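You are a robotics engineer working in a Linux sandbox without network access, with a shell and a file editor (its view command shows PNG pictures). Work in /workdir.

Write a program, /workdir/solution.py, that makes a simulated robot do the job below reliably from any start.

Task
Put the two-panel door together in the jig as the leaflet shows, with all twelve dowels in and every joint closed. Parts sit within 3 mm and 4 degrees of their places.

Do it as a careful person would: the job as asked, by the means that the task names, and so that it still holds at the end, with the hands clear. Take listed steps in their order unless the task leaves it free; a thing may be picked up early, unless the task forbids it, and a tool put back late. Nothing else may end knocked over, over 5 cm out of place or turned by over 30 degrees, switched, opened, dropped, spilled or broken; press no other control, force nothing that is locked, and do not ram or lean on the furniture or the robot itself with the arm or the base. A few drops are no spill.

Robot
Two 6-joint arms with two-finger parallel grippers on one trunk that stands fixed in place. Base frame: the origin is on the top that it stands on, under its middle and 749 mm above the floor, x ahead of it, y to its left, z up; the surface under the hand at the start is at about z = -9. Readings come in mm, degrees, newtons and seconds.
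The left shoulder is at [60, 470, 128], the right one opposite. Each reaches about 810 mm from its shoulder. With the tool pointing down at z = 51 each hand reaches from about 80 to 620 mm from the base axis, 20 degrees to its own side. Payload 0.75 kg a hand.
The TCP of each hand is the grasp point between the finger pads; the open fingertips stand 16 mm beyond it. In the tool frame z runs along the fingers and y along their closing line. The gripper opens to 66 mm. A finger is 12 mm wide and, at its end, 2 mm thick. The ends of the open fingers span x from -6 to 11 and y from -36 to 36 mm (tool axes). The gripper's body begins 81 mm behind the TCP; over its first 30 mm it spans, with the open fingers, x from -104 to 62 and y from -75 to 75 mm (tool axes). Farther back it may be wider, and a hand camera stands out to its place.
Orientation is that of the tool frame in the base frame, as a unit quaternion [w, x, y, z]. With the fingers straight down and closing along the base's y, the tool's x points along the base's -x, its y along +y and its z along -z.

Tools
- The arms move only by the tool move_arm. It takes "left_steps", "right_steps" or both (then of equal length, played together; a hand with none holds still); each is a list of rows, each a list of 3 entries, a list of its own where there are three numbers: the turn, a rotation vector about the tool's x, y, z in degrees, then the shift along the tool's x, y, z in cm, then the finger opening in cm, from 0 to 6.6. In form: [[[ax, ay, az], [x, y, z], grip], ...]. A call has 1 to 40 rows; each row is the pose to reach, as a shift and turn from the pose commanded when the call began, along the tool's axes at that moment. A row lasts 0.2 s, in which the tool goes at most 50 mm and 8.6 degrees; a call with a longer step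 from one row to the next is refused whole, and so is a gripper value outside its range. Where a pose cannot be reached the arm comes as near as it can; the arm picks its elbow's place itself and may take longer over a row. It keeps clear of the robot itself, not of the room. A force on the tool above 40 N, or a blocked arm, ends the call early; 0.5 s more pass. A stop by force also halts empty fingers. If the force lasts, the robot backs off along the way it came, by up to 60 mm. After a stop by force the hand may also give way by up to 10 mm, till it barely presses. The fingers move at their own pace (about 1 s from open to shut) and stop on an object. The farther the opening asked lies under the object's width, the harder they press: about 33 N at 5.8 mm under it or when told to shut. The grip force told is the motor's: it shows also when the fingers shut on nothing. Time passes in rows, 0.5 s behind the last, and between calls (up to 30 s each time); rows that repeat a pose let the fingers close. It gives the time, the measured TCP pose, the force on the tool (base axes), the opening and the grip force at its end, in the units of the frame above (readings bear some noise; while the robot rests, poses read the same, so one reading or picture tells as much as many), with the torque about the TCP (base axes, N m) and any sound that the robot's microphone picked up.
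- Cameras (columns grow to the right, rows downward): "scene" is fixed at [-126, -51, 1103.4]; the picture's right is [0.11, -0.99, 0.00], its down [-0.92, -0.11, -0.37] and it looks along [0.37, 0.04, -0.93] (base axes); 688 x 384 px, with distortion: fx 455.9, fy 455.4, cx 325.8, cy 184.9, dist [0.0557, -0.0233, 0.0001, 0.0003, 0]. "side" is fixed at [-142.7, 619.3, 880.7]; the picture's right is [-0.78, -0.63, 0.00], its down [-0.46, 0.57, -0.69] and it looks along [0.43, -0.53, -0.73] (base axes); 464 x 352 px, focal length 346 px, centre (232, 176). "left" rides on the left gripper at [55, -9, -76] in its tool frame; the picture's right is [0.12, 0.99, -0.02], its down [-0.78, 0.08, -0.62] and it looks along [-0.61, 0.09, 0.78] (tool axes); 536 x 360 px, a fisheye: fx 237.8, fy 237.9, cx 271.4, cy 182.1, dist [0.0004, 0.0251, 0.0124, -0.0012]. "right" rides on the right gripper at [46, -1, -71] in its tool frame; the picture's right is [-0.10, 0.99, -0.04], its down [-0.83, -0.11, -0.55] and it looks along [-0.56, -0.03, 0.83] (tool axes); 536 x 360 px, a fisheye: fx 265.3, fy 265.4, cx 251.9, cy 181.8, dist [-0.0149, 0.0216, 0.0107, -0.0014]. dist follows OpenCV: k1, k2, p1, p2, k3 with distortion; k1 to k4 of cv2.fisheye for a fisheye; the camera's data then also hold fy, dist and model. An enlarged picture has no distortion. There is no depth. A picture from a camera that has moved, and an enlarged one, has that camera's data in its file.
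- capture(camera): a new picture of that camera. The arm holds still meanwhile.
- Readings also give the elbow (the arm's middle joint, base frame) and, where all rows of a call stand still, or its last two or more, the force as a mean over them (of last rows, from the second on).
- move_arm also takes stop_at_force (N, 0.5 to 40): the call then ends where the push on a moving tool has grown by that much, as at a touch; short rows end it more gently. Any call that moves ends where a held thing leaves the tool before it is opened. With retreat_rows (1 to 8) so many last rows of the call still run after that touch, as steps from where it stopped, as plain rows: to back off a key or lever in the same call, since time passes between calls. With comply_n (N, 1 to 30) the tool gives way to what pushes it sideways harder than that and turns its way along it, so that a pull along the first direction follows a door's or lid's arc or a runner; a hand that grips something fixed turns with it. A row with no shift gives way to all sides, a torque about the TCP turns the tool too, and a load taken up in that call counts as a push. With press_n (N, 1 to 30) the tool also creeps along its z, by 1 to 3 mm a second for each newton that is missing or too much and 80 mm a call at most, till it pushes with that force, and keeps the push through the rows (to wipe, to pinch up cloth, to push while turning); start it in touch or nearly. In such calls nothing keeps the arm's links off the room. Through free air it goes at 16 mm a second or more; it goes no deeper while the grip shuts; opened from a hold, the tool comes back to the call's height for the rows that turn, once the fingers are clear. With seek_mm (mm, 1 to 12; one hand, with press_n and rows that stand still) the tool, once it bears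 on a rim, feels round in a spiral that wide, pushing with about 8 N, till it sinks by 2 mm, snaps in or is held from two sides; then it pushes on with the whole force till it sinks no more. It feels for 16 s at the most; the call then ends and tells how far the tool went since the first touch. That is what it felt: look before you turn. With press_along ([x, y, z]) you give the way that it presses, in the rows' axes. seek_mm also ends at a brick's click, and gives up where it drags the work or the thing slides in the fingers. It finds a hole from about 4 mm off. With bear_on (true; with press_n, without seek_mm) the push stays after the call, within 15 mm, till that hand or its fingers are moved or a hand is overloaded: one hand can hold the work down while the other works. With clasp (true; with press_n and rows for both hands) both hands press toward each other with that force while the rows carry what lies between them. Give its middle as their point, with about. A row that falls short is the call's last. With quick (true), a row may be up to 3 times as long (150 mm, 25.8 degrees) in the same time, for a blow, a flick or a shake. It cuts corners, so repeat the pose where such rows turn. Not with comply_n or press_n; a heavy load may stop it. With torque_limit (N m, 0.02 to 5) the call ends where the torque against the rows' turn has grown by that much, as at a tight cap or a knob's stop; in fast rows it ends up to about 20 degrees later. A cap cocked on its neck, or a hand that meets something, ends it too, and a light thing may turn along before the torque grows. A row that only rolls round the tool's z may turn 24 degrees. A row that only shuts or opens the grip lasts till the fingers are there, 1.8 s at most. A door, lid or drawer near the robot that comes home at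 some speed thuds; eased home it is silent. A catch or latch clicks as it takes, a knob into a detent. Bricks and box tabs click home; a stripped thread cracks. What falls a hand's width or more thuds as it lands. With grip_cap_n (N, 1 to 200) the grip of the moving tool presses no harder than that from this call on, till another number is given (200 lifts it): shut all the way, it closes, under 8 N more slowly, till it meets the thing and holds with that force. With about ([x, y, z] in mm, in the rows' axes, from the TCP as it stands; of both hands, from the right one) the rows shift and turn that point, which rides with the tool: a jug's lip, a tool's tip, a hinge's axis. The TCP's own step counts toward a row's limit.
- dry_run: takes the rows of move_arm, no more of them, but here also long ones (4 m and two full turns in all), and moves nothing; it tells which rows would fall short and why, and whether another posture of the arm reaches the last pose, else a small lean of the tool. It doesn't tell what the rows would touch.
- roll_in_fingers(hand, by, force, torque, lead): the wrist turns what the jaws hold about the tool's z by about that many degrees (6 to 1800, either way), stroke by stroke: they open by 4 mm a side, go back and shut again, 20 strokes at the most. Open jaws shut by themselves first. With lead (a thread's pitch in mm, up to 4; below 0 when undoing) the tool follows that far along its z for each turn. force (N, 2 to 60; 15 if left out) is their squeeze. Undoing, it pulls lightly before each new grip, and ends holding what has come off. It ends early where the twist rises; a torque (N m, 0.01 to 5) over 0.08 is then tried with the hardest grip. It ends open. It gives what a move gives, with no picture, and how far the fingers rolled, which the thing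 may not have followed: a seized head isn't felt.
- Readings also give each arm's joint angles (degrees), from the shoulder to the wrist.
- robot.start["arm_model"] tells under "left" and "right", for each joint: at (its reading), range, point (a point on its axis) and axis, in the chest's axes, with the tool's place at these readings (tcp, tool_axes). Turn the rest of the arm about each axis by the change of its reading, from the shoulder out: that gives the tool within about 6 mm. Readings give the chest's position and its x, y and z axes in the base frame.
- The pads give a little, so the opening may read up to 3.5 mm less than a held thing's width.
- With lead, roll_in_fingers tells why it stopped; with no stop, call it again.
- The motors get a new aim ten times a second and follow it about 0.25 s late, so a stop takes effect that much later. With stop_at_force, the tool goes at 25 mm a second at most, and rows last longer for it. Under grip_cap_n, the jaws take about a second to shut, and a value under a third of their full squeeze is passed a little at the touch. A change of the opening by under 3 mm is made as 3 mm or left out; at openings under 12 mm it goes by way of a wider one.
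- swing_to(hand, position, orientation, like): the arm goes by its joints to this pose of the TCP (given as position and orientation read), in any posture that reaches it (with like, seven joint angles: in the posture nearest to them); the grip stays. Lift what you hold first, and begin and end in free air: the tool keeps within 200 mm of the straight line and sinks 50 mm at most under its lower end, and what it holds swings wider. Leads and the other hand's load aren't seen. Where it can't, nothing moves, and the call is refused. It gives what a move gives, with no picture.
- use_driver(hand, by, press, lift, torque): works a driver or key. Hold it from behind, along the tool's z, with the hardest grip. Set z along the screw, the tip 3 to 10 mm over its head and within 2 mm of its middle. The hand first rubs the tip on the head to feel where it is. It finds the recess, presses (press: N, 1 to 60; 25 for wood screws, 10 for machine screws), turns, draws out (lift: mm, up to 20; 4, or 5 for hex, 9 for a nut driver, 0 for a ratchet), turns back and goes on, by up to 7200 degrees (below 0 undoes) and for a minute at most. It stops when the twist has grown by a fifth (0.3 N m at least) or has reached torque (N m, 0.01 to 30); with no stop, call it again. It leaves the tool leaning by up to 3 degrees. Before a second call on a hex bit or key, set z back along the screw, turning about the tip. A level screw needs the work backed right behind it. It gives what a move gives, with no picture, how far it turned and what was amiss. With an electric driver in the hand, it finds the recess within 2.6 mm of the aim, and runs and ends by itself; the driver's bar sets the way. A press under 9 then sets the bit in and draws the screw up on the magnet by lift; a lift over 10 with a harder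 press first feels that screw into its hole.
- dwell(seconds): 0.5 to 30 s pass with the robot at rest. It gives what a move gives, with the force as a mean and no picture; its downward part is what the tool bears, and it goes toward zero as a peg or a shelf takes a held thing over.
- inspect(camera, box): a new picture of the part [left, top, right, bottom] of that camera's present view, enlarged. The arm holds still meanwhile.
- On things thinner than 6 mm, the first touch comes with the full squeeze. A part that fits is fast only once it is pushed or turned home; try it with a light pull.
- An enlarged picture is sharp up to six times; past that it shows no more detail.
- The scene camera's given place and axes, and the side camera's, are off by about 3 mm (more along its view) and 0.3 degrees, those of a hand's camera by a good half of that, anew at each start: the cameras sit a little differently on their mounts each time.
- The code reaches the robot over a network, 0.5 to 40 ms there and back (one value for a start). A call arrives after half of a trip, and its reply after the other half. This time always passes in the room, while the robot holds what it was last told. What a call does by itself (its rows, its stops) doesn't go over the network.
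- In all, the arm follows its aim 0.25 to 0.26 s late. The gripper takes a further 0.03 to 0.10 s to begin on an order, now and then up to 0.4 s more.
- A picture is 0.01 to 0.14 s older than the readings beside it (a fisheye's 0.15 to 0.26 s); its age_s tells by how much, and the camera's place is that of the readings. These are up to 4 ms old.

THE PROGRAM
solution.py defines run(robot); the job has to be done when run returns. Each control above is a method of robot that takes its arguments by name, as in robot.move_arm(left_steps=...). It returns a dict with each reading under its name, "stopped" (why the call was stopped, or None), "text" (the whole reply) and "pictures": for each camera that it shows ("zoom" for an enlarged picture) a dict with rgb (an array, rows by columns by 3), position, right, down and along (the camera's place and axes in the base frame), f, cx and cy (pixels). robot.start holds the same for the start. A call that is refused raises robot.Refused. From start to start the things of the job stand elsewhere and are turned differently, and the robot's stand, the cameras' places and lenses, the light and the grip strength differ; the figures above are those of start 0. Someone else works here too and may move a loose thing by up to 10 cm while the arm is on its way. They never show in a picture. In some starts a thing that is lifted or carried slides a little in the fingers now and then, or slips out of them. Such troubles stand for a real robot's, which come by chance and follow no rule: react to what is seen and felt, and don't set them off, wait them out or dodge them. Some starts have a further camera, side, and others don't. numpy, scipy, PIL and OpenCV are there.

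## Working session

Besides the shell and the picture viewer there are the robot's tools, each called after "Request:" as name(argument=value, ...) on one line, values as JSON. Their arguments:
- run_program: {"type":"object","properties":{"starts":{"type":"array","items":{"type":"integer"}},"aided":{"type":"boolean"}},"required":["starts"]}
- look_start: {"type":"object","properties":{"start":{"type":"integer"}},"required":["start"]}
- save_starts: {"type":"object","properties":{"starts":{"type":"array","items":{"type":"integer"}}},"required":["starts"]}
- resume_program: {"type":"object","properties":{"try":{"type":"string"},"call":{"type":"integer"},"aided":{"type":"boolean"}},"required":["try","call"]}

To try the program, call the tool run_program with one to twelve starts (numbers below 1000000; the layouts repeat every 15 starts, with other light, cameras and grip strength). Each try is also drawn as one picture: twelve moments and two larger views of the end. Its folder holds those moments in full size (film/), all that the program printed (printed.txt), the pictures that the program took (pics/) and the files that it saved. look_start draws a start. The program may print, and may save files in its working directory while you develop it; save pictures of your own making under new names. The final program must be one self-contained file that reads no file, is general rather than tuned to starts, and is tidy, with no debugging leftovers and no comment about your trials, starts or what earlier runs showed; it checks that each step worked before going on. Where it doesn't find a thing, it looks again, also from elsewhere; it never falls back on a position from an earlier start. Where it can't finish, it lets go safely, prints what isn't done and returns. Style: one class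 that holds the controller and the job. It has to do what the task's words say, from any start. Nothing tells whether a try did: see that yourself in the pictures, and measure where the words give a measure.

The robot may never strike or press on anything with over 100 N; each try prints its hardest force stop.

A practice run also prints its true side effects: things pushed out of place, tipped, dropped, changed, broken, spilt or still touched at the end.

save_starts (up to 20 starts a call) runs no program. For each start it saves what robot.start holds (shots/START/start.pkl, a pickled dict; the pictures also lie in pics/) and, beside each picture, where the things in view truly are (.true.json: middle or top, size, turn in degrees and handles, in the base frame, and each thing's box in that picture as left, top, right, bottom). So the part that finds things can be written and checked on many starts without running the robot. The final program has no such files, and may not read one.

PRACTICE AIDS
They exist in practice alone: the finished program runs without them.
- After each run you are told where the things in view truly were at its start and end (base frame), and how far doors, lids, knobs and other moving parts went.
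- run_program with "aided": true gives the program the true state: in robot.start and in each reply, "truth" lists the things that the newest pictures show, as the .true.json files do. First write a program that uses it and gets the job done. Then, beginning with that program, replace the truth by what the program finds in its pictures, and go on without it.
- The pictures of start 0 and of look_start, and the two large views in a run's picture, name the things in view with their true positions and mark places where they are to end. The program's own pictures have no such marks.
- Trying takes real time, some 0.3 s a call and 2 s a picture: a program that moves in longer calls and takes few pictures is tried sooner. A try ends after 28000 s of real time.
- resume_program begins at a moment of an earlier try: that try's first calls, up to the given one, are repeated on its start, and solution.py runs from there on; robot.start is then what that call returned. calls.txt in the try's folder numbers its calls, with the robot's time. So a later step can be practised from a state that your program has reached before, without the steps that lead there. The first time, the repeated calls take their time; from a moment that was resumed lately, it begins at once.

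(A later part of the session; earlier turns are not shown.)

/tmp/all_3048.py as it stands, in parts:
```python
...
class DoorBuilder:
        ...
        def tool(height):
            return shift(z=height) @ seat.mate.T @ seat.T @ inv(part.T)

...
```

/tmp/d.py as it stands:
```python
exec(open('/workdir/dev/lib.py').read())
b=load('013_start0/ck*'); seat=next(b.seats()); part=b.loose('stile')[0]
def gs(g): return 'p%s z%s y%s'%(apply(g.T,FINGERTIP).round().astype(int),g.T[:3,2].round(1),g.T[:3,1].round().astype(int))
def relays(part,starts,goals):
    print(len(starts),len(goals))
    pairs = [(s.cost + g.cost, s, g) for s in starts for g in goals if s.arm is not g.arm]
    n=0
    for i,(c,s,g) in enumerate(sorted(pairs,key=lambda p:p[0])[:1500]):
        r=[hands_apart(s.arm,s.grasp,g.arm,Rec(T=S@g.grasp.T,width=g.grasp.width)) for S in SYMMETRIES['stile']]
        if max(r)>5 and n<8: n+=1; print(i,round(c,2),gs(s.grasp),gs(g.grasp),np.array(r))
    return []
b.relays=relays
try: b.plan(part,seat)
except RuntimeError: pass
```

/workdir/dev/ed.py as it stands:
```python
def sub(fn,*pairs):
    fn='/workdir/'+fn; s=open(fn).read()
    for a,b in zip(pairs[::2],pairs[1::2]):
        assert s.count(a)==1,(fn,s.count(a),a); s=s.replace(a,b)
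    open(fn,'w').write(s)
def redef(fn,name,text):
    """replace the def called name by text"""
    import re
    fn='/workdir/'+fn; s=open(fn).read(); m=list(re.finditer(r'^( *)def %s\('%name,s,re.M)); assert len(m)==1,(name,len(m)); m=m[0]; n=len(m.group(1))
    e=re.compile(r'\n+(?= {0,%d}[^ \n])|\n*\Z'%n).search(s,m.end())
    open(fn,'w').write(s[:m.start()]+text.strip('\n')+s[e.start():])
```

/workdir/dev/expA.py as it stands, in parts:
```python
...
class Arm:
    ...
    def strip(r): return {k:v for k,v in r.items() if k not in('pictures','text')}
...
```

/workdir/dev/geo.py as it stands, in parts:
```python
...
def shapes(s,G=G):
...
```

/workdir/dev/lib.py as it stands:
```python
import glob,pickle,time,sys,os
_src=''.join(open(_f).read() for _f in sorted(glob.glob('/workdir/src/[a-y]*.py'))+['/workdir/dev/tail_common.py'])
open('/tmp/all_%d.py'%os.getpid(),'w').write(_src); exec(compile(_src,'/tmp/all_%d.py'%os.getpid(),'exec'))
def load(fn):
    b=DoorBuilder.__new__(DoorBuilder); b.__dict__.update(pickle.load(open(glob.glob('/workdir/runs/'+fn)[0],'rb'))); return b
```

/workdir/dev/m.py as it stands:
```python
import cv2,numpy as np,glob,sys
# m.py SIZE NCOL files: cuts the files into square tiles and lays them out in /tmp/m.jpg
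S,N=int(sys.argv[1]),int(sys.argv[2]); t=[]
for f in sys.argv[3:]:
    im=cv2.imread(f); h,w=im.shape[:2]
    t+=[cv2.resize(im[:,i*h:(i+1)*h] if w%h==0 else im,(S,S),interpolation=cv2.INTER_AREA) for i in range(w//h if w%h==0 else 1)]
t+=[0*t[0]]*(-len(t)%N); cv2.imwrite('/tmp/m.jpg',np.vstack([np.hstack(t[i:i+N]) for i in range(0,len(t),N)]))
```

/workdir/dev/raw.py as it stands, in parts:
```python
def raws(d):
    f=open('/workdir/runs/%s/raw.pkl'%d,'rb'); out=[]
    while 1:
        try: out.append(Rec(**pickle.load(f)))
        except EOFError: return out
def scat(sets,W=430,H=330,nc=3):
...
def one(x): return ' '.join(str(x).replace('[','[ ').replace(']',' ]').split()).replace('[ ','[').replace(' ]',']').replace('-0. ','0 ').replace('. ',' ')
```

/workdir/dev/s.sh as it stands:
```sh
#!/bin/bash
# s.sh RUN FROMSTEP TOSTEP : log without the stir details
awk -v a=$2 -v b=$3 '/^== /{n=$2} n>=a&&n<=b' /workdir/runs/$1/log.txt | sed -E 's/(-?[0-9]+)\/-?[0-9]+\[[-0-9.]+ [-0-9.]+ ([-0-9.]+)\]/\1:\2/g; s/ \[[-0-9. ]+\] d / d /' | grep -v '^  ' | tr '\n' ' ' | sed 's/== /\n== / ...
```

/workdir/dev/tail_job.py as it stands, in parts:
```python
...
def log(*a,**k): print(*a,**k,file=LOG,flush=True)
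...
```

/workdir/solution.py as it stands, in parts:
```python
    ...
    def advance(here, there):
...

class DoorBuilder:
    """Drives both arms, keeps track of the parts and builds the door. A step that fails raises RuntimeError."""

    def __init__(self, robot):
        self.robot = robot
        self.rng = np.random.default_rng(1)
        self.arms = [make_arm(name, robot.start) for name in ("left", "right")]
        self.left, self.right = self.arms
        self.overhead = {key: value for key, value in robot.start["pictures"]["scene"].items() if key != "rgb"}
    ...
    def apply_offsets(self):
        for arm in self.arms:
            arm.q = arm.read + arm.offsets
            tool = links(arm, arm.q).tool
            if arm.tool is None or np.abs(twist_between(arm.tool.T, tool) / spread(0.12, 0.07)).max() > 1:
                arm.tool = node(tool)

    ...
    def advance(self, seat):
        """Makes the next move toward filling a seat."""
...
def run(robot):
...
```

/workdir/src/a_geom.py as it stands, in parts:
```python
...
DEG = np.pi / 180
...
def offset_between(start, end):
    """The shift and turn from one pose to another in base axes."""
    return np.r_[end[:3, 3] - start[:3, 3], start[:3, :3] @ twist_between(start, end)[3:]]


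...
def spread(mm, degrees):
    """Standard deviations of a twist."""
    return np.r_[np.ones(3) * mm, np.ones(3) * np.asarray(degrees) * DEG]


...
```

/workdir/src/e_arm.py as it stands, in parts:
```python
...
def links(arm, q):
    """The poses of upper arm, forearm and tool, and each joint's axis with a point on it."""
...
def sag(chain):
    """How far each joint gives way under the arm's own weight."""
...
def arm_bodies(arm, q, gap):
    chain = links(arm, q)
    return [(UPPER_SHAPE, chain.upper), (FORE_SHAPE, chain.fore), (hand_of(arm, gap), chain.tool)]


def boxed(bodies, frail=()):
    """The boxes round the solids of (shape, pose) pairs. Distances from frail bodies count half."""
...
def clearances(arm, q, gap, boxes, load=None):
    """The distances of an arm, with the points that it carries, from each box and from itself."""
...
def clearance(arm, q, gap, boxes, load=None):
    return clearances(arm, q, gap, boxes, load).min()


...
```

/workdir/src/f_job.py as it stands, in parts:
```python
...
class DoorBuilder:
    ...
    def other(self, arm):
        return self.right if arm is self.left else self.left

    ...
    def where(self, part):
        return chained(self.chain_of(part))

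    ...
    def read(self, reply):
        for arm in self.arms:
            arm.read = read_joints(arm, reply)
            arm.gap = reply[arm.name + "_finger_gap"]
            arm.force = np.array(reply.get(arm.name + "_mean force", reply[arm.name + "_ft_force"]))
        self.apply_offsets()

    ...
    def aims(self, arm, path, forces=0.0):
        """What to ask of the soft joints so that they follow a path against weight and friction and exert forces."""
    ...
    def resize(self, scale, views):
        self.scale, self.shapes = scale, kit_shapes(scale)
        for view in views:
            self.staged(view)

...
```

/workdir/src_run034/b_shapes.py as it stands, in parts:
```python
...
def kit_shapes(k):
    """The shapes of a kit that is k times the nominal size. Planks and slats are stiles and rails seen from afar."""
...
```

```bash
cd /workdir; for k in 100 101 103 105 109 111; do echo "--- $k"; grep -E '^  File' runs/041_start$k/log.txt | sed -E 's/.* in //' | tr '\n' ' '; echo; done; dev/s.sh 041_start100 3 3 | cut -c1-500;  dev/s.sh 041_start101 3 3| cut -c1-600; dev/s.sh 041_start109 4 4| cut -c1-1200; dev/s.sh 041_start111 3 3| cut -c1-2200
```

```text
--- 100
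run advance put push_in drive strokes stir joints 
--- 101
run advance put joint_views watch travel go follow play play call call _answer 
--- 103
run advance put feel_in rehearse stir joints 
--- 105
run advance press_home standing 
--- 109
run advance press_home standing joint_views watch travel go follow 
--- 111
run 

== 3 dowel t=623  #188 take 0.89 d [-1.3 -2.6 -2.1 -1.2 0.2 0.] ck193  #200 put 0.96 d [-3.1 2 2.2 0.7 0.7 -0.1] feet [22.3 22.3] 0:1.5 0:3.1 0:2.3 0:3.2 0:-1. 1:-1.5 3:-1.7 6:-1.6  #213 put 0.94 d [0.8 -0.4 0.1 -2.6 -3.8 -0.1] feet [-1.6 -1.3] 0:1. 0:-1.8 1:-2.3 3:-3.2 6:-3.4  #225 put 0.91 d [0.7 -0.8 -0.3 -2 -3.9 0.] feet [-4.1 -3.7] Traceback (most recent call last): RuntimeError: the right hand cannot reach its aim  ck225  

== 3 dowel t=796  #254 take 0.95 d [-0.3 -0.3 -0.3 -0.4 0.1 0.] ck261 Traceback (most recent call last): Refused: row 1 steps farther than a row can; nothing moved  ck268  

== 4 dowel t=1105  #335 take 0.95 d [0.7 0.4 0.6 0 0.3 -0.] ck342  #352 put 0.98 d [0.6 -0.2 -0.5 -0.7 0.7 -0.1] feet [16.4 16.4] 0:7.4 0:4.9 0:-1.2 1:-2.1 3:-2.5 6:-3.  #362 put 0.93 d [0.9 0.1 -0.3 0.3 -3.4 0.1] feet [-3.8 -3.5] 2:11.9 4:11.4 6:9.5 6:8. 10:2.9 10:-3.1 ck371  #377 standing 0.94 d [0.8 0 14.7 0.7 -2.2 -0.3] stands [[-0.7 -0.5 11.6]]  #382 take 0.91 d [0.2 0 0 -0.4 0.4 -0.] 2:10.1 4:8.5 4:6.9 4:5.6 6:3.1 6:0.8 ck396 Traceback (most recent call last): RuntimeError: the right arm was stopped: stopped in row 3 (right hand): the arm was blocked (upper arm on something outside); the commanded pose is now the measured one  ck399  

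== 3 dowel t=829  #281 take 0.95 d [0.5 0 0.4 0 -0.1 0.] ck286  #295 put 0.93 d [0.7 -0.5 -1.1 1.2 1.7 0.] feet [14.9 14.7] 0:3. 0:2.8 0:0.2 0:5. 0:0.7  #307 put 0.98 d [-0.2 0 0.1 0.1 -0.3 0.2] feet [2.9 2.9] 0:3. 0:-0.4 1:-2. 3:-2.3 6:-2.9  #318 put 0.97 d [-0.3 0.3 0.1 0.2 -0.5 0.2] feet [-2.8 -2.8] 2:13.5 4:12.9 6:11.8 10:9.7 10:5.9 10:4.3 10:1.9 10:-0.6 ck329  #336 standing 0.95 d [0.7 -0.3 7.6 0.4 1.4 0.3] stands [[0.6 -0.6 7.]] 0:27.3 0:18.2 0:12.1 2:21.5 4:22.4 6:22.2 10:22. 14:18.9 14:15.3 14:11.9 14:11.3 18:11.2 23:11.1 27:11.1 32:9.7 ck359  #366 standing 0.98 d [0.2 -0.3 -0.1 0.3 1.4 0.] stands [[1.3 -1 6.9]] 0:25.3 0:19.8 0:13.2 2:22.9 4:24.4 6:24.3 10:24.4 14:22.7 14:19.5 14:16.6 14:14.9 14:12.8 14:11.4 18:5.8 18:1.6 18:0.4 ck388  #396 standing 0.98 d [0.2 -0.2 0.4 1.7 -0.2 0.] stands [[1.4 -1.7 7.2]] 0:27.3 0:20.4 0:12.6 2:22.8 4:23.5 6:23.7 10:22.8 14:20.8 14:18. 14:14.7 14:12.4 14:10.1 14:10.1 18:9.9 23:9.6 27:9.4 32:9. ck419  #428 standing 0.97 d [-0.2 0 -0.7 0.2 -0.9 -0.] stands [[0.9 -1.7 6.6]] 0:25.5 0:20.5 0:12.8 2:22.5 4:22.6 6:22.8 10:21.6 14:19.7 14:16.9 14:14.7 14:12.8 14:10.8 14:8.1 14:7.8 18:1.9 18:-1.3 ck450  #458 standing 0.97 d [0 0 -0.1 0.7 0 -0.] stands [[0.9 -2 6.5]] 0:27.7 0:20.9 0:11.5 2:20.7 4:20.8 6:20.8 10:20.6 14:17.7 14:14.7 14:11.9 14:9.6 14:9.4 18:9.2 23:9.2 27:8.7 32:8.7 ck483  #491 standing 0.98 d [0.2 0.2 -0.5 -1.8 0.9 0.] stands [[1.3 -1.2 6.]] 0:27.2 0:20.2 0:12.3 2:21.8 4:22.6 6:22.6 10:22.3 14:20.2 14:17.9 14:15.9 14:14.2 14:10.6 14:8.3 14:8.2 18:8.3 23:8. 27:7.7 32:7.6 ck515  #522 standing 0.95 d [0 -0.1 -0.2 0.2 0.4 -0.] stands [[1.4 -1.3 5.8]] 0:28.2 0:19.8 0:11.3 2:20.3 4:20.8 6:21. 10:20.9 14:17.2 14:14.4 14:12.4 14:9.9 14:8.8 18:8.7 23:8.6 27:8.5 32:7.6 ck544 Traceback (most recent call last): AssertionError  ck544  
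```

```bash
cd /workdir && for k in 105 108 112 113; do dev/s.sh 041_start$k 18 18 | cut -c1-1300; done
```

```text
== 18 stile t=4094  #1188 take 0.97 d [0.2 0.4 0.4 -0.1 0.1 0.1] ck1192  #1208 put 0.98 d [0.6 -0.5 0.1 0.3 0.1 -0.3] m86 m95 m89 m91 m90 m82 m71 m83 m81 m96 m90 feet [12 15.3] 0:5.3 0:2.8 0:-2.5 1:-6.  #1225 put 0.98 d [0.5 0.4 -0.4 0 0 -0.1] m91 m92 m92 m97 m87 m94 m93 m81 m77 m86 m93 feet [-4.3 -6.8] 2:6.9 4:6.8 6:6.5 10:6.1 ck1232  #1246 standing 0.36 d [0 -2.2 -3.4 1.3 0.7 -0.2] stands [[1.1 2.1 9.] [1.1 0.5 10.3]] m47 m30 m43 m55 m36 m34 m50 m67 m48 m49 m53 Traceback (most recent call last): RuntimeError: the stile does not stand in its place  ck1246  

== 18 stile t=3943  #1167 take 0.97 d [0 -0.5 1.1 0.4 0.4 -0.2] ck1171  #1190 put 0.99 d [0.7 1.5 -0.3 0.1 0 -0.3] m89 m90 m90 m90 m89 m81 m72 m81 m81 m78 m76 feet [13.7 12.7] 0:5.7 0:4.5 0:-0.4 1:-1.6 3:-1.9 6:-7.6  #1210 put 0.85 d [-1 0.1 0.2 -0.3 -0.4 0.7] m75 m86 m87 m95 m86 m92 m76 m88 m88 m81 m77 feet [-3.2 -12.7] 2:6.5 4:6.7 6:6.4 10:6.3 ck1217  #1231 standing 0.90 d [-1.7 -1.6 5.9 0.5 0.5 0.6] stands [[-0.3 1.7 0.2] [-0.3 2 0.5]] m91 m84 m97 m88 m88 m88 m88 m88 m88 m88 m88 ck1231  

== 18 stile t=4288  #1280 take 0.97 d [0.1 0.5 0.6 -0.9 0.1 0.2] ck1284  #1290 hand_over 0.97 d [1.6 -5.1 0 0 0.1 3.9] ck1295  #1321 put 0.96 d [2.5 0.2 -0.5 0.1 -0.1 0.1] m84 m91 m87 m98 m96 m86 m91 m96 m94 m89 m89 feet [13.8 13.6] 0:6.9 0:5.6 0:-5.4  #1346 put 0.90 d [-0.1 -0.1 -0.8 -0.1 0.9 -0.1] m90 m89 m85 m93 m92 m94 m89 m93 m91 m85 m81 feet [-7.1 -1.7] 2:2.2 2:0.3 ck1351  #1371 standing 0.95 d [-0.8 0 -0.3 -0.6 0.1 0.1] stands [[-0.4 0.4 0.1] [-0.4 0.6 0.1]] m92 m94 m89 m88 m88 m88 m88 m88 m88 m88 m88 ck1371  

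== 18 stile t=3711  #1154 take 0.97 d [-0.1 0.4 -0.4 0 0 0.] ck1160  #1168 hand_over 0.98 d [1.1 -0.1 0.1 0.1 -0.1 0.5] ck1173  #1193 put 0.99 d [-0.9 0.2 0.3 -0.3 0 -0.2] m84 m89 m95 m89 m90 m91 m90 m89 m90 m89 m93 feet [18.8 24.8] 0:8.4 0:6.1 0:-4.5  #1213 put 0.99 d [0.1 -0.3 0.1 0 -0.3 0.1] m93 m87 m91 m92 m90 m92 m92 m89 m78 m86 m95 feet [-4.2 -5.8] 2:3.5 2:0.8 ck1218  #1233 standing 0.97 d [-0.3 -0.3 1.2 -0.2 -0.1 0.1] stands [[0.5 0.7 0.] [0.5 1.1 0.2]] m97 m88 m98 m88 m88 m88 m88 m88 m88 m88 m88 ck1233  
```

```bash
cd /workdir && cat > /tmp/t.py <<'EOF'
exec(open('/workdir/dev/lib.py').read()); exec(open('/workdir/dev/raw.py').read())
sets=[]
for k in (100,103,111,113,108,112):
    b=load('041_start%d/ck_4?.pkl'%k) if glob.glob('runs/041_start%d/ck_4?.pkl'%k) else load('041_start%d/ck_5?.pkl'%k); R=raws('041_start%d'%k)
    for arm in b.arms:
        rows=[]
        for r in R:
            if r.arm==arm.name and r.by==['follow','go'] and not r.held:
                ch=links(arm,r.r); e=offset_between(links(arm,r.aims[-1]+sag(ch)).tool,ch.tool)/spread(1,1); rows.append(np.r_[r.n,e])
        rows=np.array(rows); sets.append(('%d %s'%(k,arm.name),[(rows[:,0],rows[:,i]) for i in (1,2,3)]))
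scat(sets,W=400,H=220,nc=4)
EOF
python3 /tmp/t.py; grep -n "^33[2-4]\b" runs/041_start111/calls.txt | cut -c1-300
```

```text
332:332 1003.5 s inspect
333:333 1013.0 s move_arm
334:334 1021.9 s move_arm
```

View /tmp/m.png

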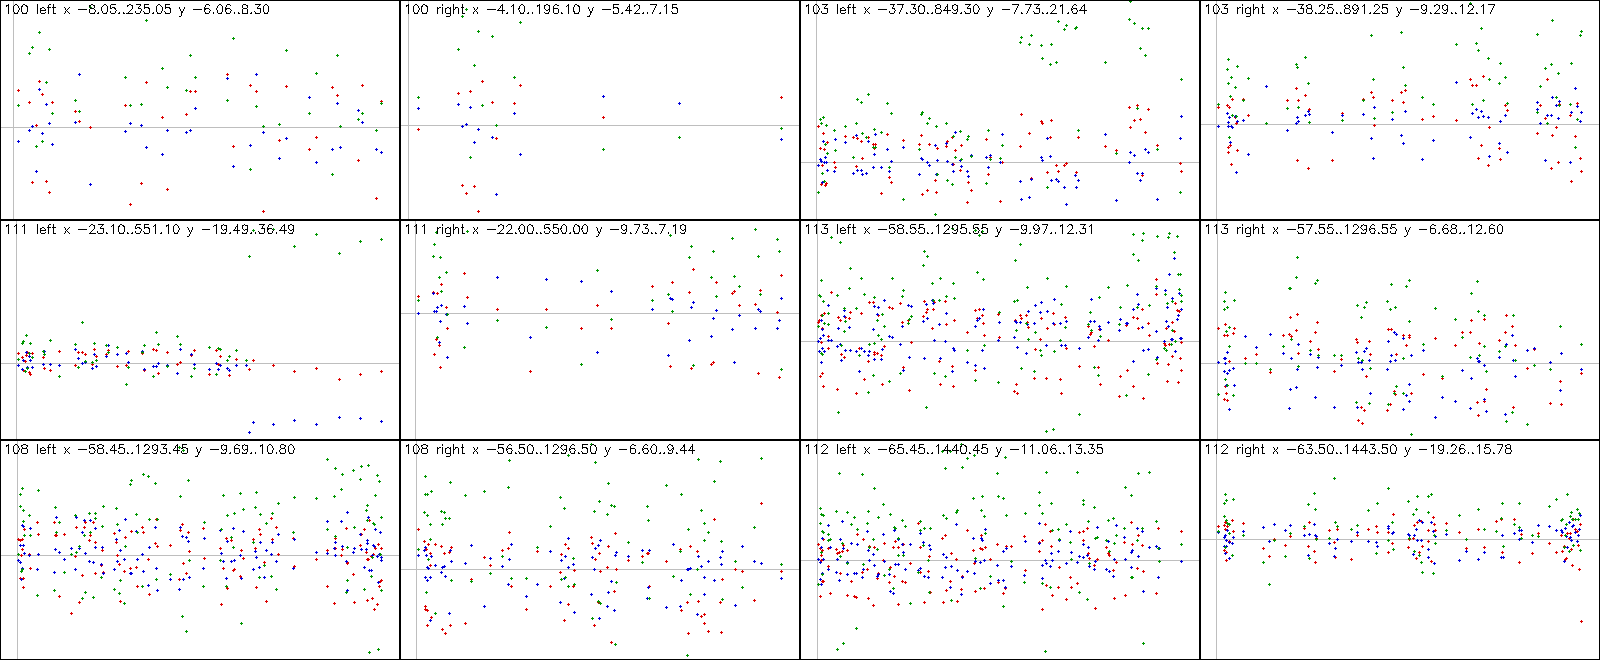

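```bash
cd /workdir && cat > /tmp/t.py <<'EOF'
exec(open('/workdir/dev/lib.py').read()); exec(open('/workdir/dev/raw.py').read())
def ck(k,n):
    fs=sorted((int(f.split('_')[-1][:-4]),f) for f in glob.glob('/workdir/runs/041_start%d/ck_*'%k)); f=[x for x in fs if x[0]<=n][-1]
    b=load('041_start%d/ck_%d.pkl'%(k,f[0])); b.shapes=kit_shapes(b.scale); return b
for k,n,row in ((111,333,39),(101,265,11),(109,380,3),(109,399,3),(112,1374,32),(100,226,0),(103,851,0)):
    R=raws('041_start%d'%k); b=ck(k,n); c=[r for r in R if r.n>=n] or R[-1:]; r=c[0]; arm=b.left if r.arm=='left' else b.right
    o=[x for x in R if x.n<n and x.arm!=r.arm][-1]; oa=b.other(arm); q=r.aims[min(row,len(r.aims))-1]
    cl=clearances(arm,r.r+arm.offsets if k==109 else q+arm.offsets,r.gap,boxed(b.room+[(b.shapes[p.kind],b.where(p)) for p in b.parts if p.kind in('panel','rack','tray')]))
    print(k,n,r.n,r.arm,r.by,len(r.aims),'aim',one((q/DEG).round()),'read',one((r.r/DEG).round()),'tool',one(links(arm,q).tool[:3,3].round()),'wr',one(links(arm,q).points[3].round()),'| other',one((o.r/DEG).round()),'cl other %.0f'%clearance(arm,q,r.gap,boxed(arm_bodies(oa,o.r,o.gap))),'room',cl.argmin(),int(cl.min()),one((arm.offsets/DEG).round(1)))
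EOF
python3 /tmp/t.py; python3 dev/m.py 400 4 runs/041_start105/fail_left.jpg runs/041_start105/fail_right.jpg $(ls runs/041_start105/film/* | tail -2)
```

```text
111 333 335 left ['follow', 'go'] 95 aim [-101 -7 138 12 87 -139.] read [-10 22 103 -60 92 -127.] tool [77 334 81.] wr [13 223 234.] | other [70 50 44 -8 57 14.] cl other 50 room 9 24 [0 0.4 -0.2 0.8 1.6 -0.3]
101 265 267 left ['follow', 'go'] 86 aim [-96 5 121 110 60 121.] read [-97 8 121 108 59 105.] tool [179 15 235.] wr [31 149 247.] | other [68 46 56 20 35 -34.] cl other 23 room 1 39 [0.6 -0.6 -0.8 -3 2 3.8]
109 380 380 right ['follow', 'go'] 65 aim [65 46 46 19 47 -30.] read [1 -40 70 28 75 21.] tool [309 175 141.] wr [296 34 283.] | other [-103 16 122 60 89 -94.] cl other 66 room 4 35 [-0.1 0 0.3 -0.1 1.1 2.1]
109 399 399 right ['follow', 'go'] 28 aim [6 -33 69 31 74 18.] read [4 -40 69 16 68 32.] tool [281 -349 605.] wr [126 -465 655.] | other [-50 7 107 0 66 44.] cl other 46 room 4 27 [-0.1 0 0.3 -0.1 1.1 2.1]
112 1374 1375 right ['follow', 'go'] 98 aim [38 -8 84 -60 54 28.] read [-5 -49 97 16 101 11.] tool [492 -308 456.] wr [301 -282 506.] | other [-8 -44 90 1 99 -3.] cl other 66 room 4 30 [0.2 0.2 0.2 -0.1 -1.7 -3.5]
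100 226 224 left ['follow', 'go'] 61 aim [-29 -51 153 -29 43 -6.] read [-29 -50 153 -30 43 -6.] tool [220 308 154.] wr [147 422 301.] | other [74 61 29 -7 52 14.] cl other 43 room 5 25 [0.4 0.1 0 -0.3 0.6 -1.4]
103 851 849 right ['follow', 'go'] 52 aim [33 33 59 75 89 128.] read [33 34 59 74 90 128.] tool [391 -29 278.] wr [496 -191 330.] | other [-50 17 39 -16 105 -145.] cl other 46 room 16 45 [0.1 -0.1 0.2 0.1 2.1 -0.5]
```

View /tmp/m.jpg

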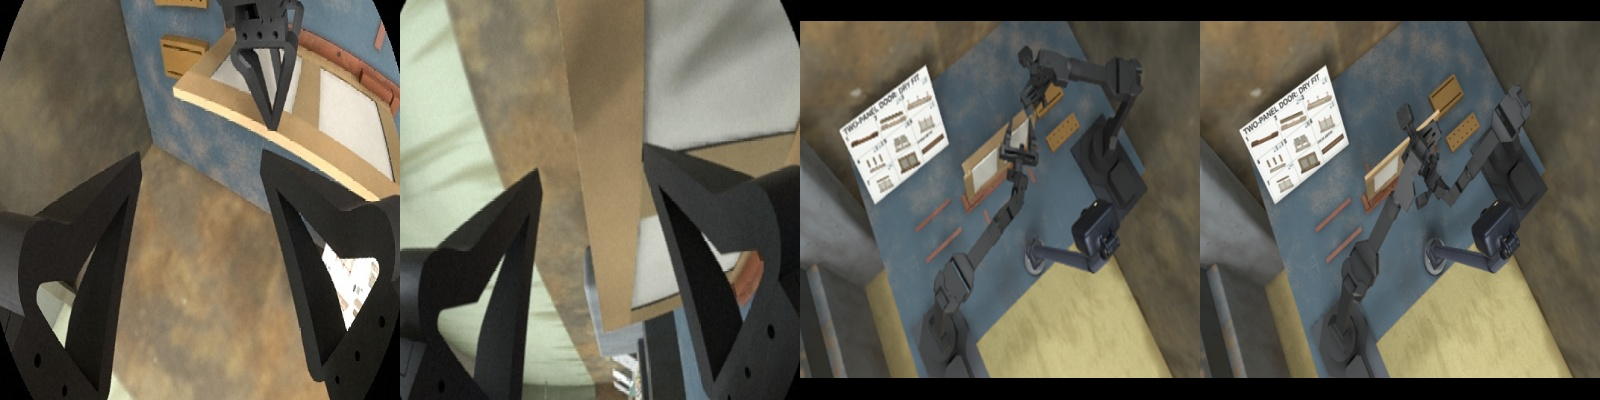

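```bash
cd /workdir && sed -i 's/^for k,n,row in .*/for k,n,row in ((109,380,43),(112,1374,72)):/' /tmp/t.py && python3 /tmp/t.py; grep -A1 -E "^#(41[0-9]|40[0-9]) standing" runs/041_start103/log.txt | cut -c1-520;  grep -A1 -E "^#(112[0-9]|113[0-9]) standing" runs/041_start113/log.txt | cut -c1-520; dev/s.sh 041_start103 10 10 | cut -c1-400; python3 - <<'EOF'
import re,glob,numpy as np
m=[];st=[];pu=[];tk=[]
for f in sorted(glob.glob('/workdir/runs/041_*/log.txt')):
    s=open(f).read(); m+=[int(x) for x in re.findall(r' m(\d+)',s)]; st+=[float(x) for x in re.findall(r'standing (\S+) ',s)]; pu+=[float(x) for x in re.findall(r'(?:put|hand_over) (0\S+) ',s)]; tk+=[float(x) for x in re.findall(r'take (0\S+) ',s)]
    print(f[-11:-8],' '.join('%d/%d'%(x.count(' put 0'),x.count(' standing ')) for x in s.split('\n== ')[1:]))
print(sorted(m)[:25],sorted(st)[:10],sorted(pu)[:10],sorted(tk)[:10])
EOF
```

```text
109 380 380 right ['follow', 'go'] 65 aim [2 -41 71 26 76 20.] read [1 -40 70 28 75 21.] tool [236 -379 609.] wr [64 -471 653.] | other [-103 16 122 60 89 -94.] cl other 49 room 4 35 [-0.1 0 0.3 -0.1 1.1 2.1]
112 1374 1375 right ['follow', 'go'] 98 aim [-3 -56 100 32 78 21.] read [-5 -49 97 16 101 11.] tool [204 -373 472.] wr [54 -472 559.] | other [-8 -44 90 1 99 -3.] cl other 44 room 16 44 [0.2 0.2 0.2 -0.1 -1.7 -3.5]
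#407 standing 0.96 [0.58 0.85 0.85 0.92 0.92 0.79 0.61] d [-1.2 0.5 6 -0.5 -1.1 0.] stands [[-0.4 0.3 5.9]] 0/0[0.3 -0.4 7.8] 0/0[-0.4 -2.7 4.9] 0/8[0.4 -1.7 1.1] 2/12[0.5 -1.6 7.6] 4/12[0.5 -2.5 7.5] 6/14[0 -2.8 6.8] 10/15[0 -2.2 5.6] 14/16[-0.8 -1.8 3.4] 14/17[-1.2 -1.7 2.9] 18/21[-1.3 -1.6 2.8] 23/31[-1.1 -2 2.7] 27/32[-1.2 -2.3 2.3] 32/4[-0.8 -2.1 2.9] ck428 
#435 standing 0.97 [0.65 0.73 0.93 0.93 0.56 0.56 0.54] d [0 -0.2 -5 -0.5 0 0.] stands [[-0.3 0.2 0.9]] ck435 
#1126 standing 0.98 [0.89 0.94 0.63 0.84 0.94 0.94 0.79] d [0.9 -0.6 1.1 0.2 3.1 1.9] stands [[1 0.8 7.9]] m94 0/2[0.2 1.1 9.] 0/2[1.3 -0.5 3.9] 0/5[0.5 0.1 1.7] 2/4[-0.7 0.6 10.3] 4/12[1 1.4 10.] 6/16[1.1 0.9 10.] 10/15[0.7 1.3 10.1] 14/20[0 1.2 9.2] 18/21[0.3 -0.3 8.] 23/22[-0.1 -0.6 3.2] 23/30[0.9 -0.5 1.8] 27/34[1.3 -0.5 1.7] 32/-2[1.4 -1.6 2.3] ck1145 
#1150 standing 0.89 [0.53 0.59 0.88 0.9 0.61 0.5 0.38] d [0.2 0.4 -7.8 -0.8 -3.3 0.1] stands [[-0.2 1.4 0.2]] m97 ck1150 

== 10 panel t=2761  #799 take 0.97 d [-1.6 -0.1 -0.4 -0.1 1.4 -0.] ck803  #811 hand_over 0.95 d [0.3 0.4 -0.1 -0.2 -1.1 -0.1] ck818  #827 put 0.89 d [0.8 0.4 1.2 0.2 -0.6 0.3] m99 m97 feet [21.8 20.4] 0:11.7 0:7.1 0:-0.4 1:-0.8 3:-1.8 6:-6.6  #839 put 0.85 d [-7.9 0.4 0 -0.3 7.6 -0.1] m64 m98 feet [2.4 -14.3] 0:6.1 0:-0.9 1:-1.4 3:-1.7 6:-5.9  #850 put 0.88 d [-6.2 0.3 -0.7 -0.1 6.4 -0.1] m63 m97 
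100 2/1 1/1 2/1 3/0
101 2/1 1/2 1/2 0/0
102 0/0
103 2/1 2/3 2/2 2/2 1/2 1/2 2/2 3/2 4/1 2/1 3/0
104 1/0
105 2/1 2/2 1/2 2/2 1/2 2/3 1/1 3/1 2/1 2/1 2/1 2/1 2/2 1/2 1/1 1/2 1/1 1/2 2/1
108 2/1 2/2 2/2 1/2 2/1 1/1 1/2 2/1 2/1 2/1 2/1 2/1 1/2 2/2 1/1 4/2 1/2 1/2 2/1
109 2/1 2/3 2/1 3/2 2/1
111 2/1 2/2 2/3 3/7
112 2/1 4/3 1/2 2/3 2/2 2/2 1/2 2/1 3/1 2/1 2/1 2/1 1/2 1/2 1/2 1/2 1/2 1/2 2/1
113 2/1 1/1 2/1 2/3 1/2 2/2 1/1 2/1 2/1 2/1 2/1 2/1 1/2 1/2 1/2 2/3 1/2 2/2 2/1
114 2/0
[30, 34, 36, 43, 47, 48, 49, 50, 53, 55, 63, 64, 67, 71, 72, 74, 75, 76, 76, 77, 77, 77, 77, 78, 78] [0.36, 0.72, 0.85, 0.86, 0.86, 0.87, 0.88, 0.88, 0.88, 0.89] [0.51, 0.65, 0.7, 0.71, 0.75, 0.76, 0.81, 0.82, 0.82, 0.82] [0.79, 0.84, 0.84, 0.85, 0.85, 0.86, 0.87, 0.87, 0.88, 0.88]
```

```bash
cd /workdir && for k in 102 104 114; do tail -1 runs/041_start$k/log.txt | cut -c1-150; echo; ls -la --time-style=full-iso runs/041_start$k/raw.pkl | cut -c30-70; ls runs/041_start$k | tr '\n' ' '; done; python3 - <<'EOF'
import re,glob,numpy as np,pickle
for f in sorted(glob.glob('/workdir/runs/041_*/log.txt')):
    out=[]
    for blk in open(f).read().split('\n== ')[1:]:
        first=True
        for n,tag,ag,d in re.findall(r'#(\d+) (\w+) (\S+) \[[^\]]*\] d \[([^\]]*)\]',blk):
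            d=np.array(d.split(),float)
            if tag!='standing' and (tag!='put' or first) and (np.abs(d[:3]).max()>3.2 or np.abs(d[3:5]).max()>6 or float(ag)<.76): out.append('%s #%s %s %s %s'%(blk[:5],n,tag[:4],ag,d.round().astype(int)))
            if tag=='put': first=False
    print(f[-11:-8],' '.join('; '.join(out).split()))
EOF
```

```text
#58 hand_over 0.98 [0.99 0.95] d [-0.8 1.1 -0.5 -0.1 0.4 0.5] ck63 

3 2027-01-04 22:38:32.818952400 +0000 run
0048_take.jpg 0058_hand_over.jpg ck_45.pkl ck_52.pkl ck_63.pkl log.txt pics printed.txt raw.pkl solution.py stock.jpg #79 put 0.98 [0.66 0.82] d [-0.3 0.3 -0.9 -0.1 0.1 -0.1] feet [13.3 13.3] 0/0[0.5 1.2 7.3] 

9 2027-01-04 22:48:31.774974292 +0000 run
0050_take.jpg 0065_hand_over.jpg 0079_put.jpg ck_47.pkl ck_56.pkl ck_71.pkl log.txt pics printed.txt raw.pkl solution.py stock.jpg #85 put 0.98 [0.8 0.94] d [-0.1 -0.4 0.2 0.3 -0.4 0.] feet [-6.8 -4.6] 

7 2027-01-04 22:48:31.774974292 +0000 run
0048_take.jpg 0061_hand_over.jpg 0074_put.jpg 0085_put.jpg ck_45.pkl ck_54.pkl ck_66.pkl log.txt pics printed.txt raw.pkl solution.py stock.jpg 100 
101 
102 
103 
104 
105 11 pa #767 put 0.75 [ 1 1 1 1 0 -1]
108 13 do #808 put 0.70 [ 0 0 0 -1 1 0]; 15 do #954 put 0.51 [-1 0 -1 0 1 0]
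109 
111 0 sti #90 put 0.98 [ 0 0 -5 0 0 0]
112 10 pa #800 put 0.88 [ 0 0 -4 0 0 0]; 14 do #1027 put 0.98 [-4 2 2 1 1 0]; 15 do #1099 put 0.98 [-4 2 2 0 1 0]; 18 st #1290 hand 0.97 [ 2 -5 0 0 0 4]
113 17 do #1088 put 0.65 [-3 0 2 0 1 0]
114 
```

```bash
cd /workdir && python3 -c "
import cv2,numpy as np
ims=[cv2.imread(f) for f in ('runs/041_start108/0954_put.jpg','runs/041_start113/1088_put.jpg')]
cv2.imwrite('/tmp/m.jpg',np.vstack([cv2.resize(i,(1200,400)) for i in ims]))"; dev/s.sh 041_start108 15 15 | cut -c1-800
```

```text
== 15 dowel t=3203  #926 take 0.93 d [-0.2 0.1 -0.1 0.4 0.5 -0.1] ck933  #939 hand_over 0.91 d [1 -0.3 0.6 -0.6 -0.4 -0.1] ck945  #954 put 0.51 d [-1.1 0.3 -1 0 0.6 -0.] m77 feet [14.1 14.1] 0:7.4 0:5.4 0:2.3 0:4.1 0:2.4  #965 put 0.76 d [3.2 0.5 -5.1 -0.8 -0.9 -0.] m89 feet [-0.2 -0.1] 0:5.6 0:-1.2 1:-1.2 3:-1.1 6:-1.1  #976 put 0.82 d [-3.7 -0.4 3.8 0.8 0.3 -0.2] m80 feet [2.8 2.7] 0:4.4 0:-0.1 1:-1.1 3:-1.3 6:-2.  #987 put 0.85 d [-0.4 -0.1 -0.8 0.4 0.2 0.] m91 feet [-3 -3.] 2:16.3 4:14.8 6:12.8 6:11. 6:8.9 6:7.1 6:5.2 6:3.2 6:1.5 6:1.1 10:1.2 ck1001  #1008 standing 0.72 d [-0.7 -0.1 2 0 -2.3 -0.] stands [[0.5 1.1 3.2]] m79 0:8.2 0:4.7 0:1.9 2:6.4 4:6.4 6:6.2 10:6.6 14:6.2 18:4.7 23:1.5 23:1.5 27:1.5 ck1026  #1032 standing 0.88 d [-0.5 0.5 -3.3 -0.6 2.3 0.1] stands [[0.8 1.8 -0.1]] m94 
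```

View /tmp/m.jpg

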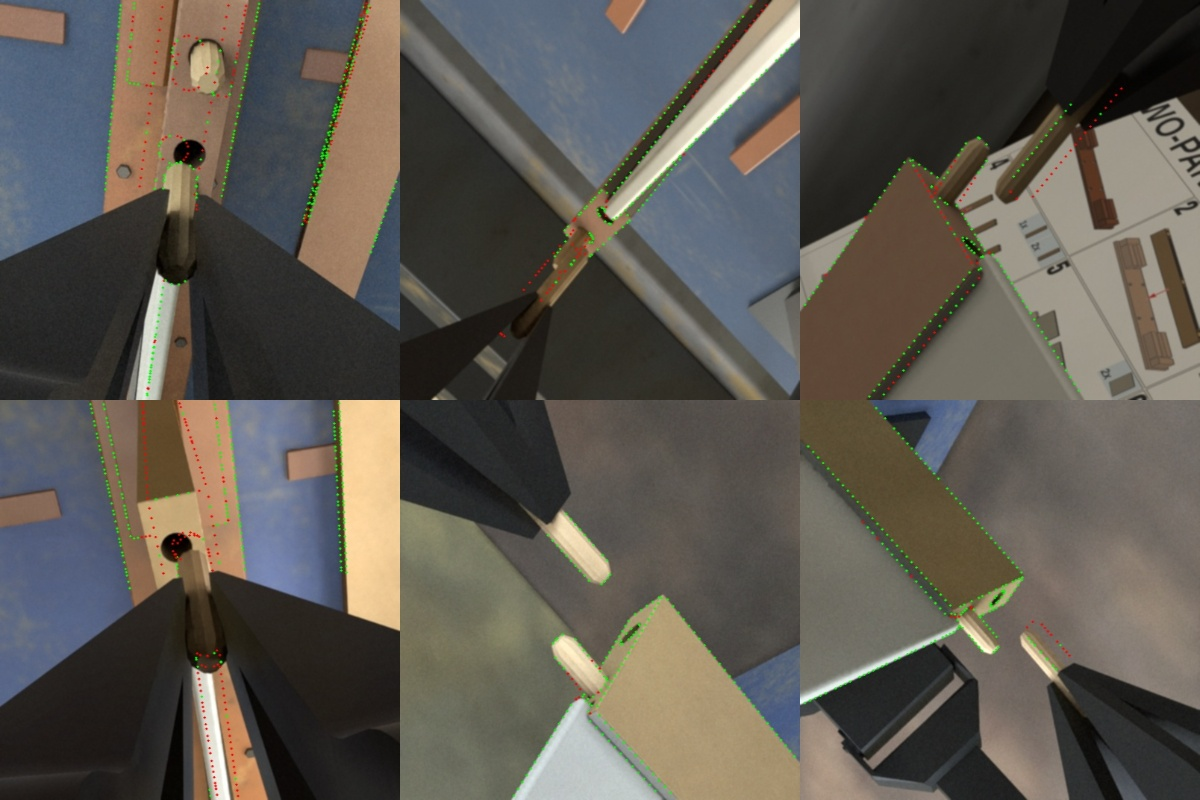

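```bash
cd /workdir && ls runs/041_start108/pics | sed -n '9,14p' | tr '\n' ' '; ls runs/041_start108/pics | wc -l; grep -c inspect runs/041_start108/calls.txt; ls runs/041_start108/pics | tail -2;  cat runs/041_start108/pics/$(ls runs/041_start108/pics | grep -v true | grep json | tail -1) | tr -d ' \n' | cut -c1-500; df -h /workdir /tmp | tail -2; free -g | head -2
```

```text
008_zoom.json 008_zoom.png 009_zoom.json 009_zoom.png 011_zoom.json 011_zoom.png 512
252
996_zoom.json
996_zoom.png
{"position":[221.2,-368.1,167.5],"right":[-0.8422,0.5299,-0.0996],"down":[0.4526,0.7952,0.4036],"along":[0.2931,0.2948,-0.9095],"f":1138.0,"cx":261.2,"cy":595.1,"age_s":0.227}
/dev/vda        252G  6.7G   75G   9% /
/dev/vda        252G  6.7G   75G   9% /
               total        used        free      shared  buff/cache   available
Mem:               3           0           3           0           0           3
```

```bash
cd /workdir && cat > dev/replay.py <<'EOF'
# replay.py RUN... : re-executes a run's own solution.py on its recorded readings; dumps the inputs of every settle() to /workdir/cases
import sys,glob,json,pickle,os
def dump(run):
    d='/workdir/runs/'+run; os.chdir('/tmp'); G={}; exec(compile(open(d+'/solution.py').read(),d+'/solution.py','exec'),G); np,cv2=G['np'],G['cv2']
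    f=open(d+'/raw.pkl','rb'); R=[]
    while 1:
        try: R.append(pickle.load(f))
        except Exception: break
    kinds=[l.split()[-1] for l in open(d+'/calls.txt') if l.strip()]
    class B(G['DoorBuilder']):
        def note(s,*a): pass
        def sync(s,arm):
            r=next(r for r in R if r['n']>s.n); assert r['arm']==arm.name; s.n=r['n']
            arm.read,arm.force,arm.gap=r['r'],r['f'],r['gap']; s.apply_offsets(); return r
        def anchor(s,arm,*a): s.sync(arm); arm.wear=0
        def play(s,arm,aims,**o):
            r=s.sync(arm); arm.aim=aims[-1]
            if 'wear' in r: arm.wear=r['wear']
            return r['stop']
        def zoom(s,camera,*a):
            s.n+=1; s.fn=d+'/pics/%03d_zoom'%s.n; p=json.load(open(s.fn+'.json')); p['rgb']=cv2.imread(s.fn+'.png')[...,::-1]; return p
        def view_of(s,*a): v=super().view_of(*a); v.fn=s.fn; return v
        def settle(s,views,*a):
            f=sys._getframe(1)
            while f.f_code.co_name.startswith('settle'): f=f.f_back
            keep=[(v.image,v.nearness,v.things) for v in views]
            for v in views: v.image=v.nearness=v.things=None
            pickle.dump(({k:v for k,v in s.__dict__.items() if k!='shapes'},views,a,f.f_locals.get('seat')),open('/workdir/cases/%s_%04d_%s.pkl'%(run.replace('start',''),s.n,f.f_code.co_name),'wb'))
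            for v,k in zip(views,keep): v.image,v.nearness,v.things=k
            return super().settle(views,*a)
    bad=0
    for n in sorted(int(f.split('_')[-1][:-4]) for f in glob.glob(d+'/ck_*'))[:-1]:
        b=B.__new__(B); b.__dict__.update(pickle.load(open(d+'/ck_%d.pkl'%n,'rb'))); b.shapes=G['kit_shapes'](b.scale); b.n=n
        try: b.advance(next(s for s in b.steps if not s.done))
        except Exception as e: bad+=1
    print(run,'broken',bad,flush=True)
os.makedirs('/workdir/cases',exist_ok=True)
for r in sys.argv[1:]: dump(r)
EOF
export OMP_NUM_THREADS=1; (python3 dev/replay.py 041_start108 041_start112 041_start100 > /tmp/f1.txt 2>&1 &  python3 dev/replay.py 041_start113 041_start105 041_start103 > /tmp/f2.txt 2>&1; wait); tail -n 5 /tmp/f1.txt /tmp/f2.txt; ls cases | wc -l
```

```text
==> /tmp/f1.txt <==
041_start108 broken 72
041_start112 broken 76
041_start100 broken 12

==> /tmp/f2.txt <==
041_start113 broken 73
041_start105 broken 72
041_start103 broken 44
13
```

```bash
cd /workdir && sed -i 's/except Exception as e: bad+=1/except Exception as e: bad+=1; bad<3 and print(n,b.n,repr(e)[:150])/' dev/replay.py && OMP_NUM_THREADS=1 python3 dev/replay.py 041_start100; sed -n '46,50p' runs/041_start100/calls.txt; ls runs/041_start100/pics | grep png | sed -n '24,34p' | tr '\n' ' '
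```

```text
45 48 FileNotFoundError(2, 'No such file or directory')
52 57 FileNotFoundError(2, 'No such file or directory')
041_start100 broken 12
46 131.2 s move_arm
47 139.8 s move_arm
48 139.9 s inspect
49 141.9 s move_arm
50 144.1 s move_arm
058_zoom.png 060_zoom.png 065_zoom.png 077_zoom.png 078_zoom.png 087_zoom.png 091_zoom.png 095_zoom.png 101_zoom.png 103_zoom.png 107_zoom.png 
```

```bash
cd /workdir && python3 - <<'EOF'
exec(open('/workdir/dev/ed.py').read())
sub('dev/replay.py',"    class B(","    pics=dict(zip([i+1 for i,k in enumerate(kinds) if k=='inspect'],sorted(glob.glob(d+'/pics/*_zoom.png'),key=lambda f:int(os.path.basename(f).split('_')[0]))))\n    class B(","d+'/pics/%03d_zoom'%s.n","pics[s.n][:-4]")
EOF
export OMP_NUM_THREADS=1; (python3 dev/replay.py 041_start108 041_start112 041_start100 > /tmp/f1.txt 2>&1 &  python3 dev/replay.py 041_start113 041_start105 041_start103 > /tmp/f2.txt 2>&1; wait); tail -n 9 /tmp/f1.txt /tmp/f2.txt; ls cases | wc -l
```

```text
==> /tmp/f1.txt <==
797 835 AssertionError()
933 943 AssertionError()
041_start108 broken 3
109 129 AssertionError()
381 397 AssertionError()
041_start112 broken 3
193 218 AssertionError()
041_start100 broken 1

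==> /tmp/f2.txt <==
771 798 AssertionError()
041_start113 broken 1
187 211 AssertionError()
495 513 KeyError(513)
041_start105 broken 4
685 722 AssertionError()
818 850 RuntimeError('the left hand cannot reach its aim')
041_start103 broken 2
413
```

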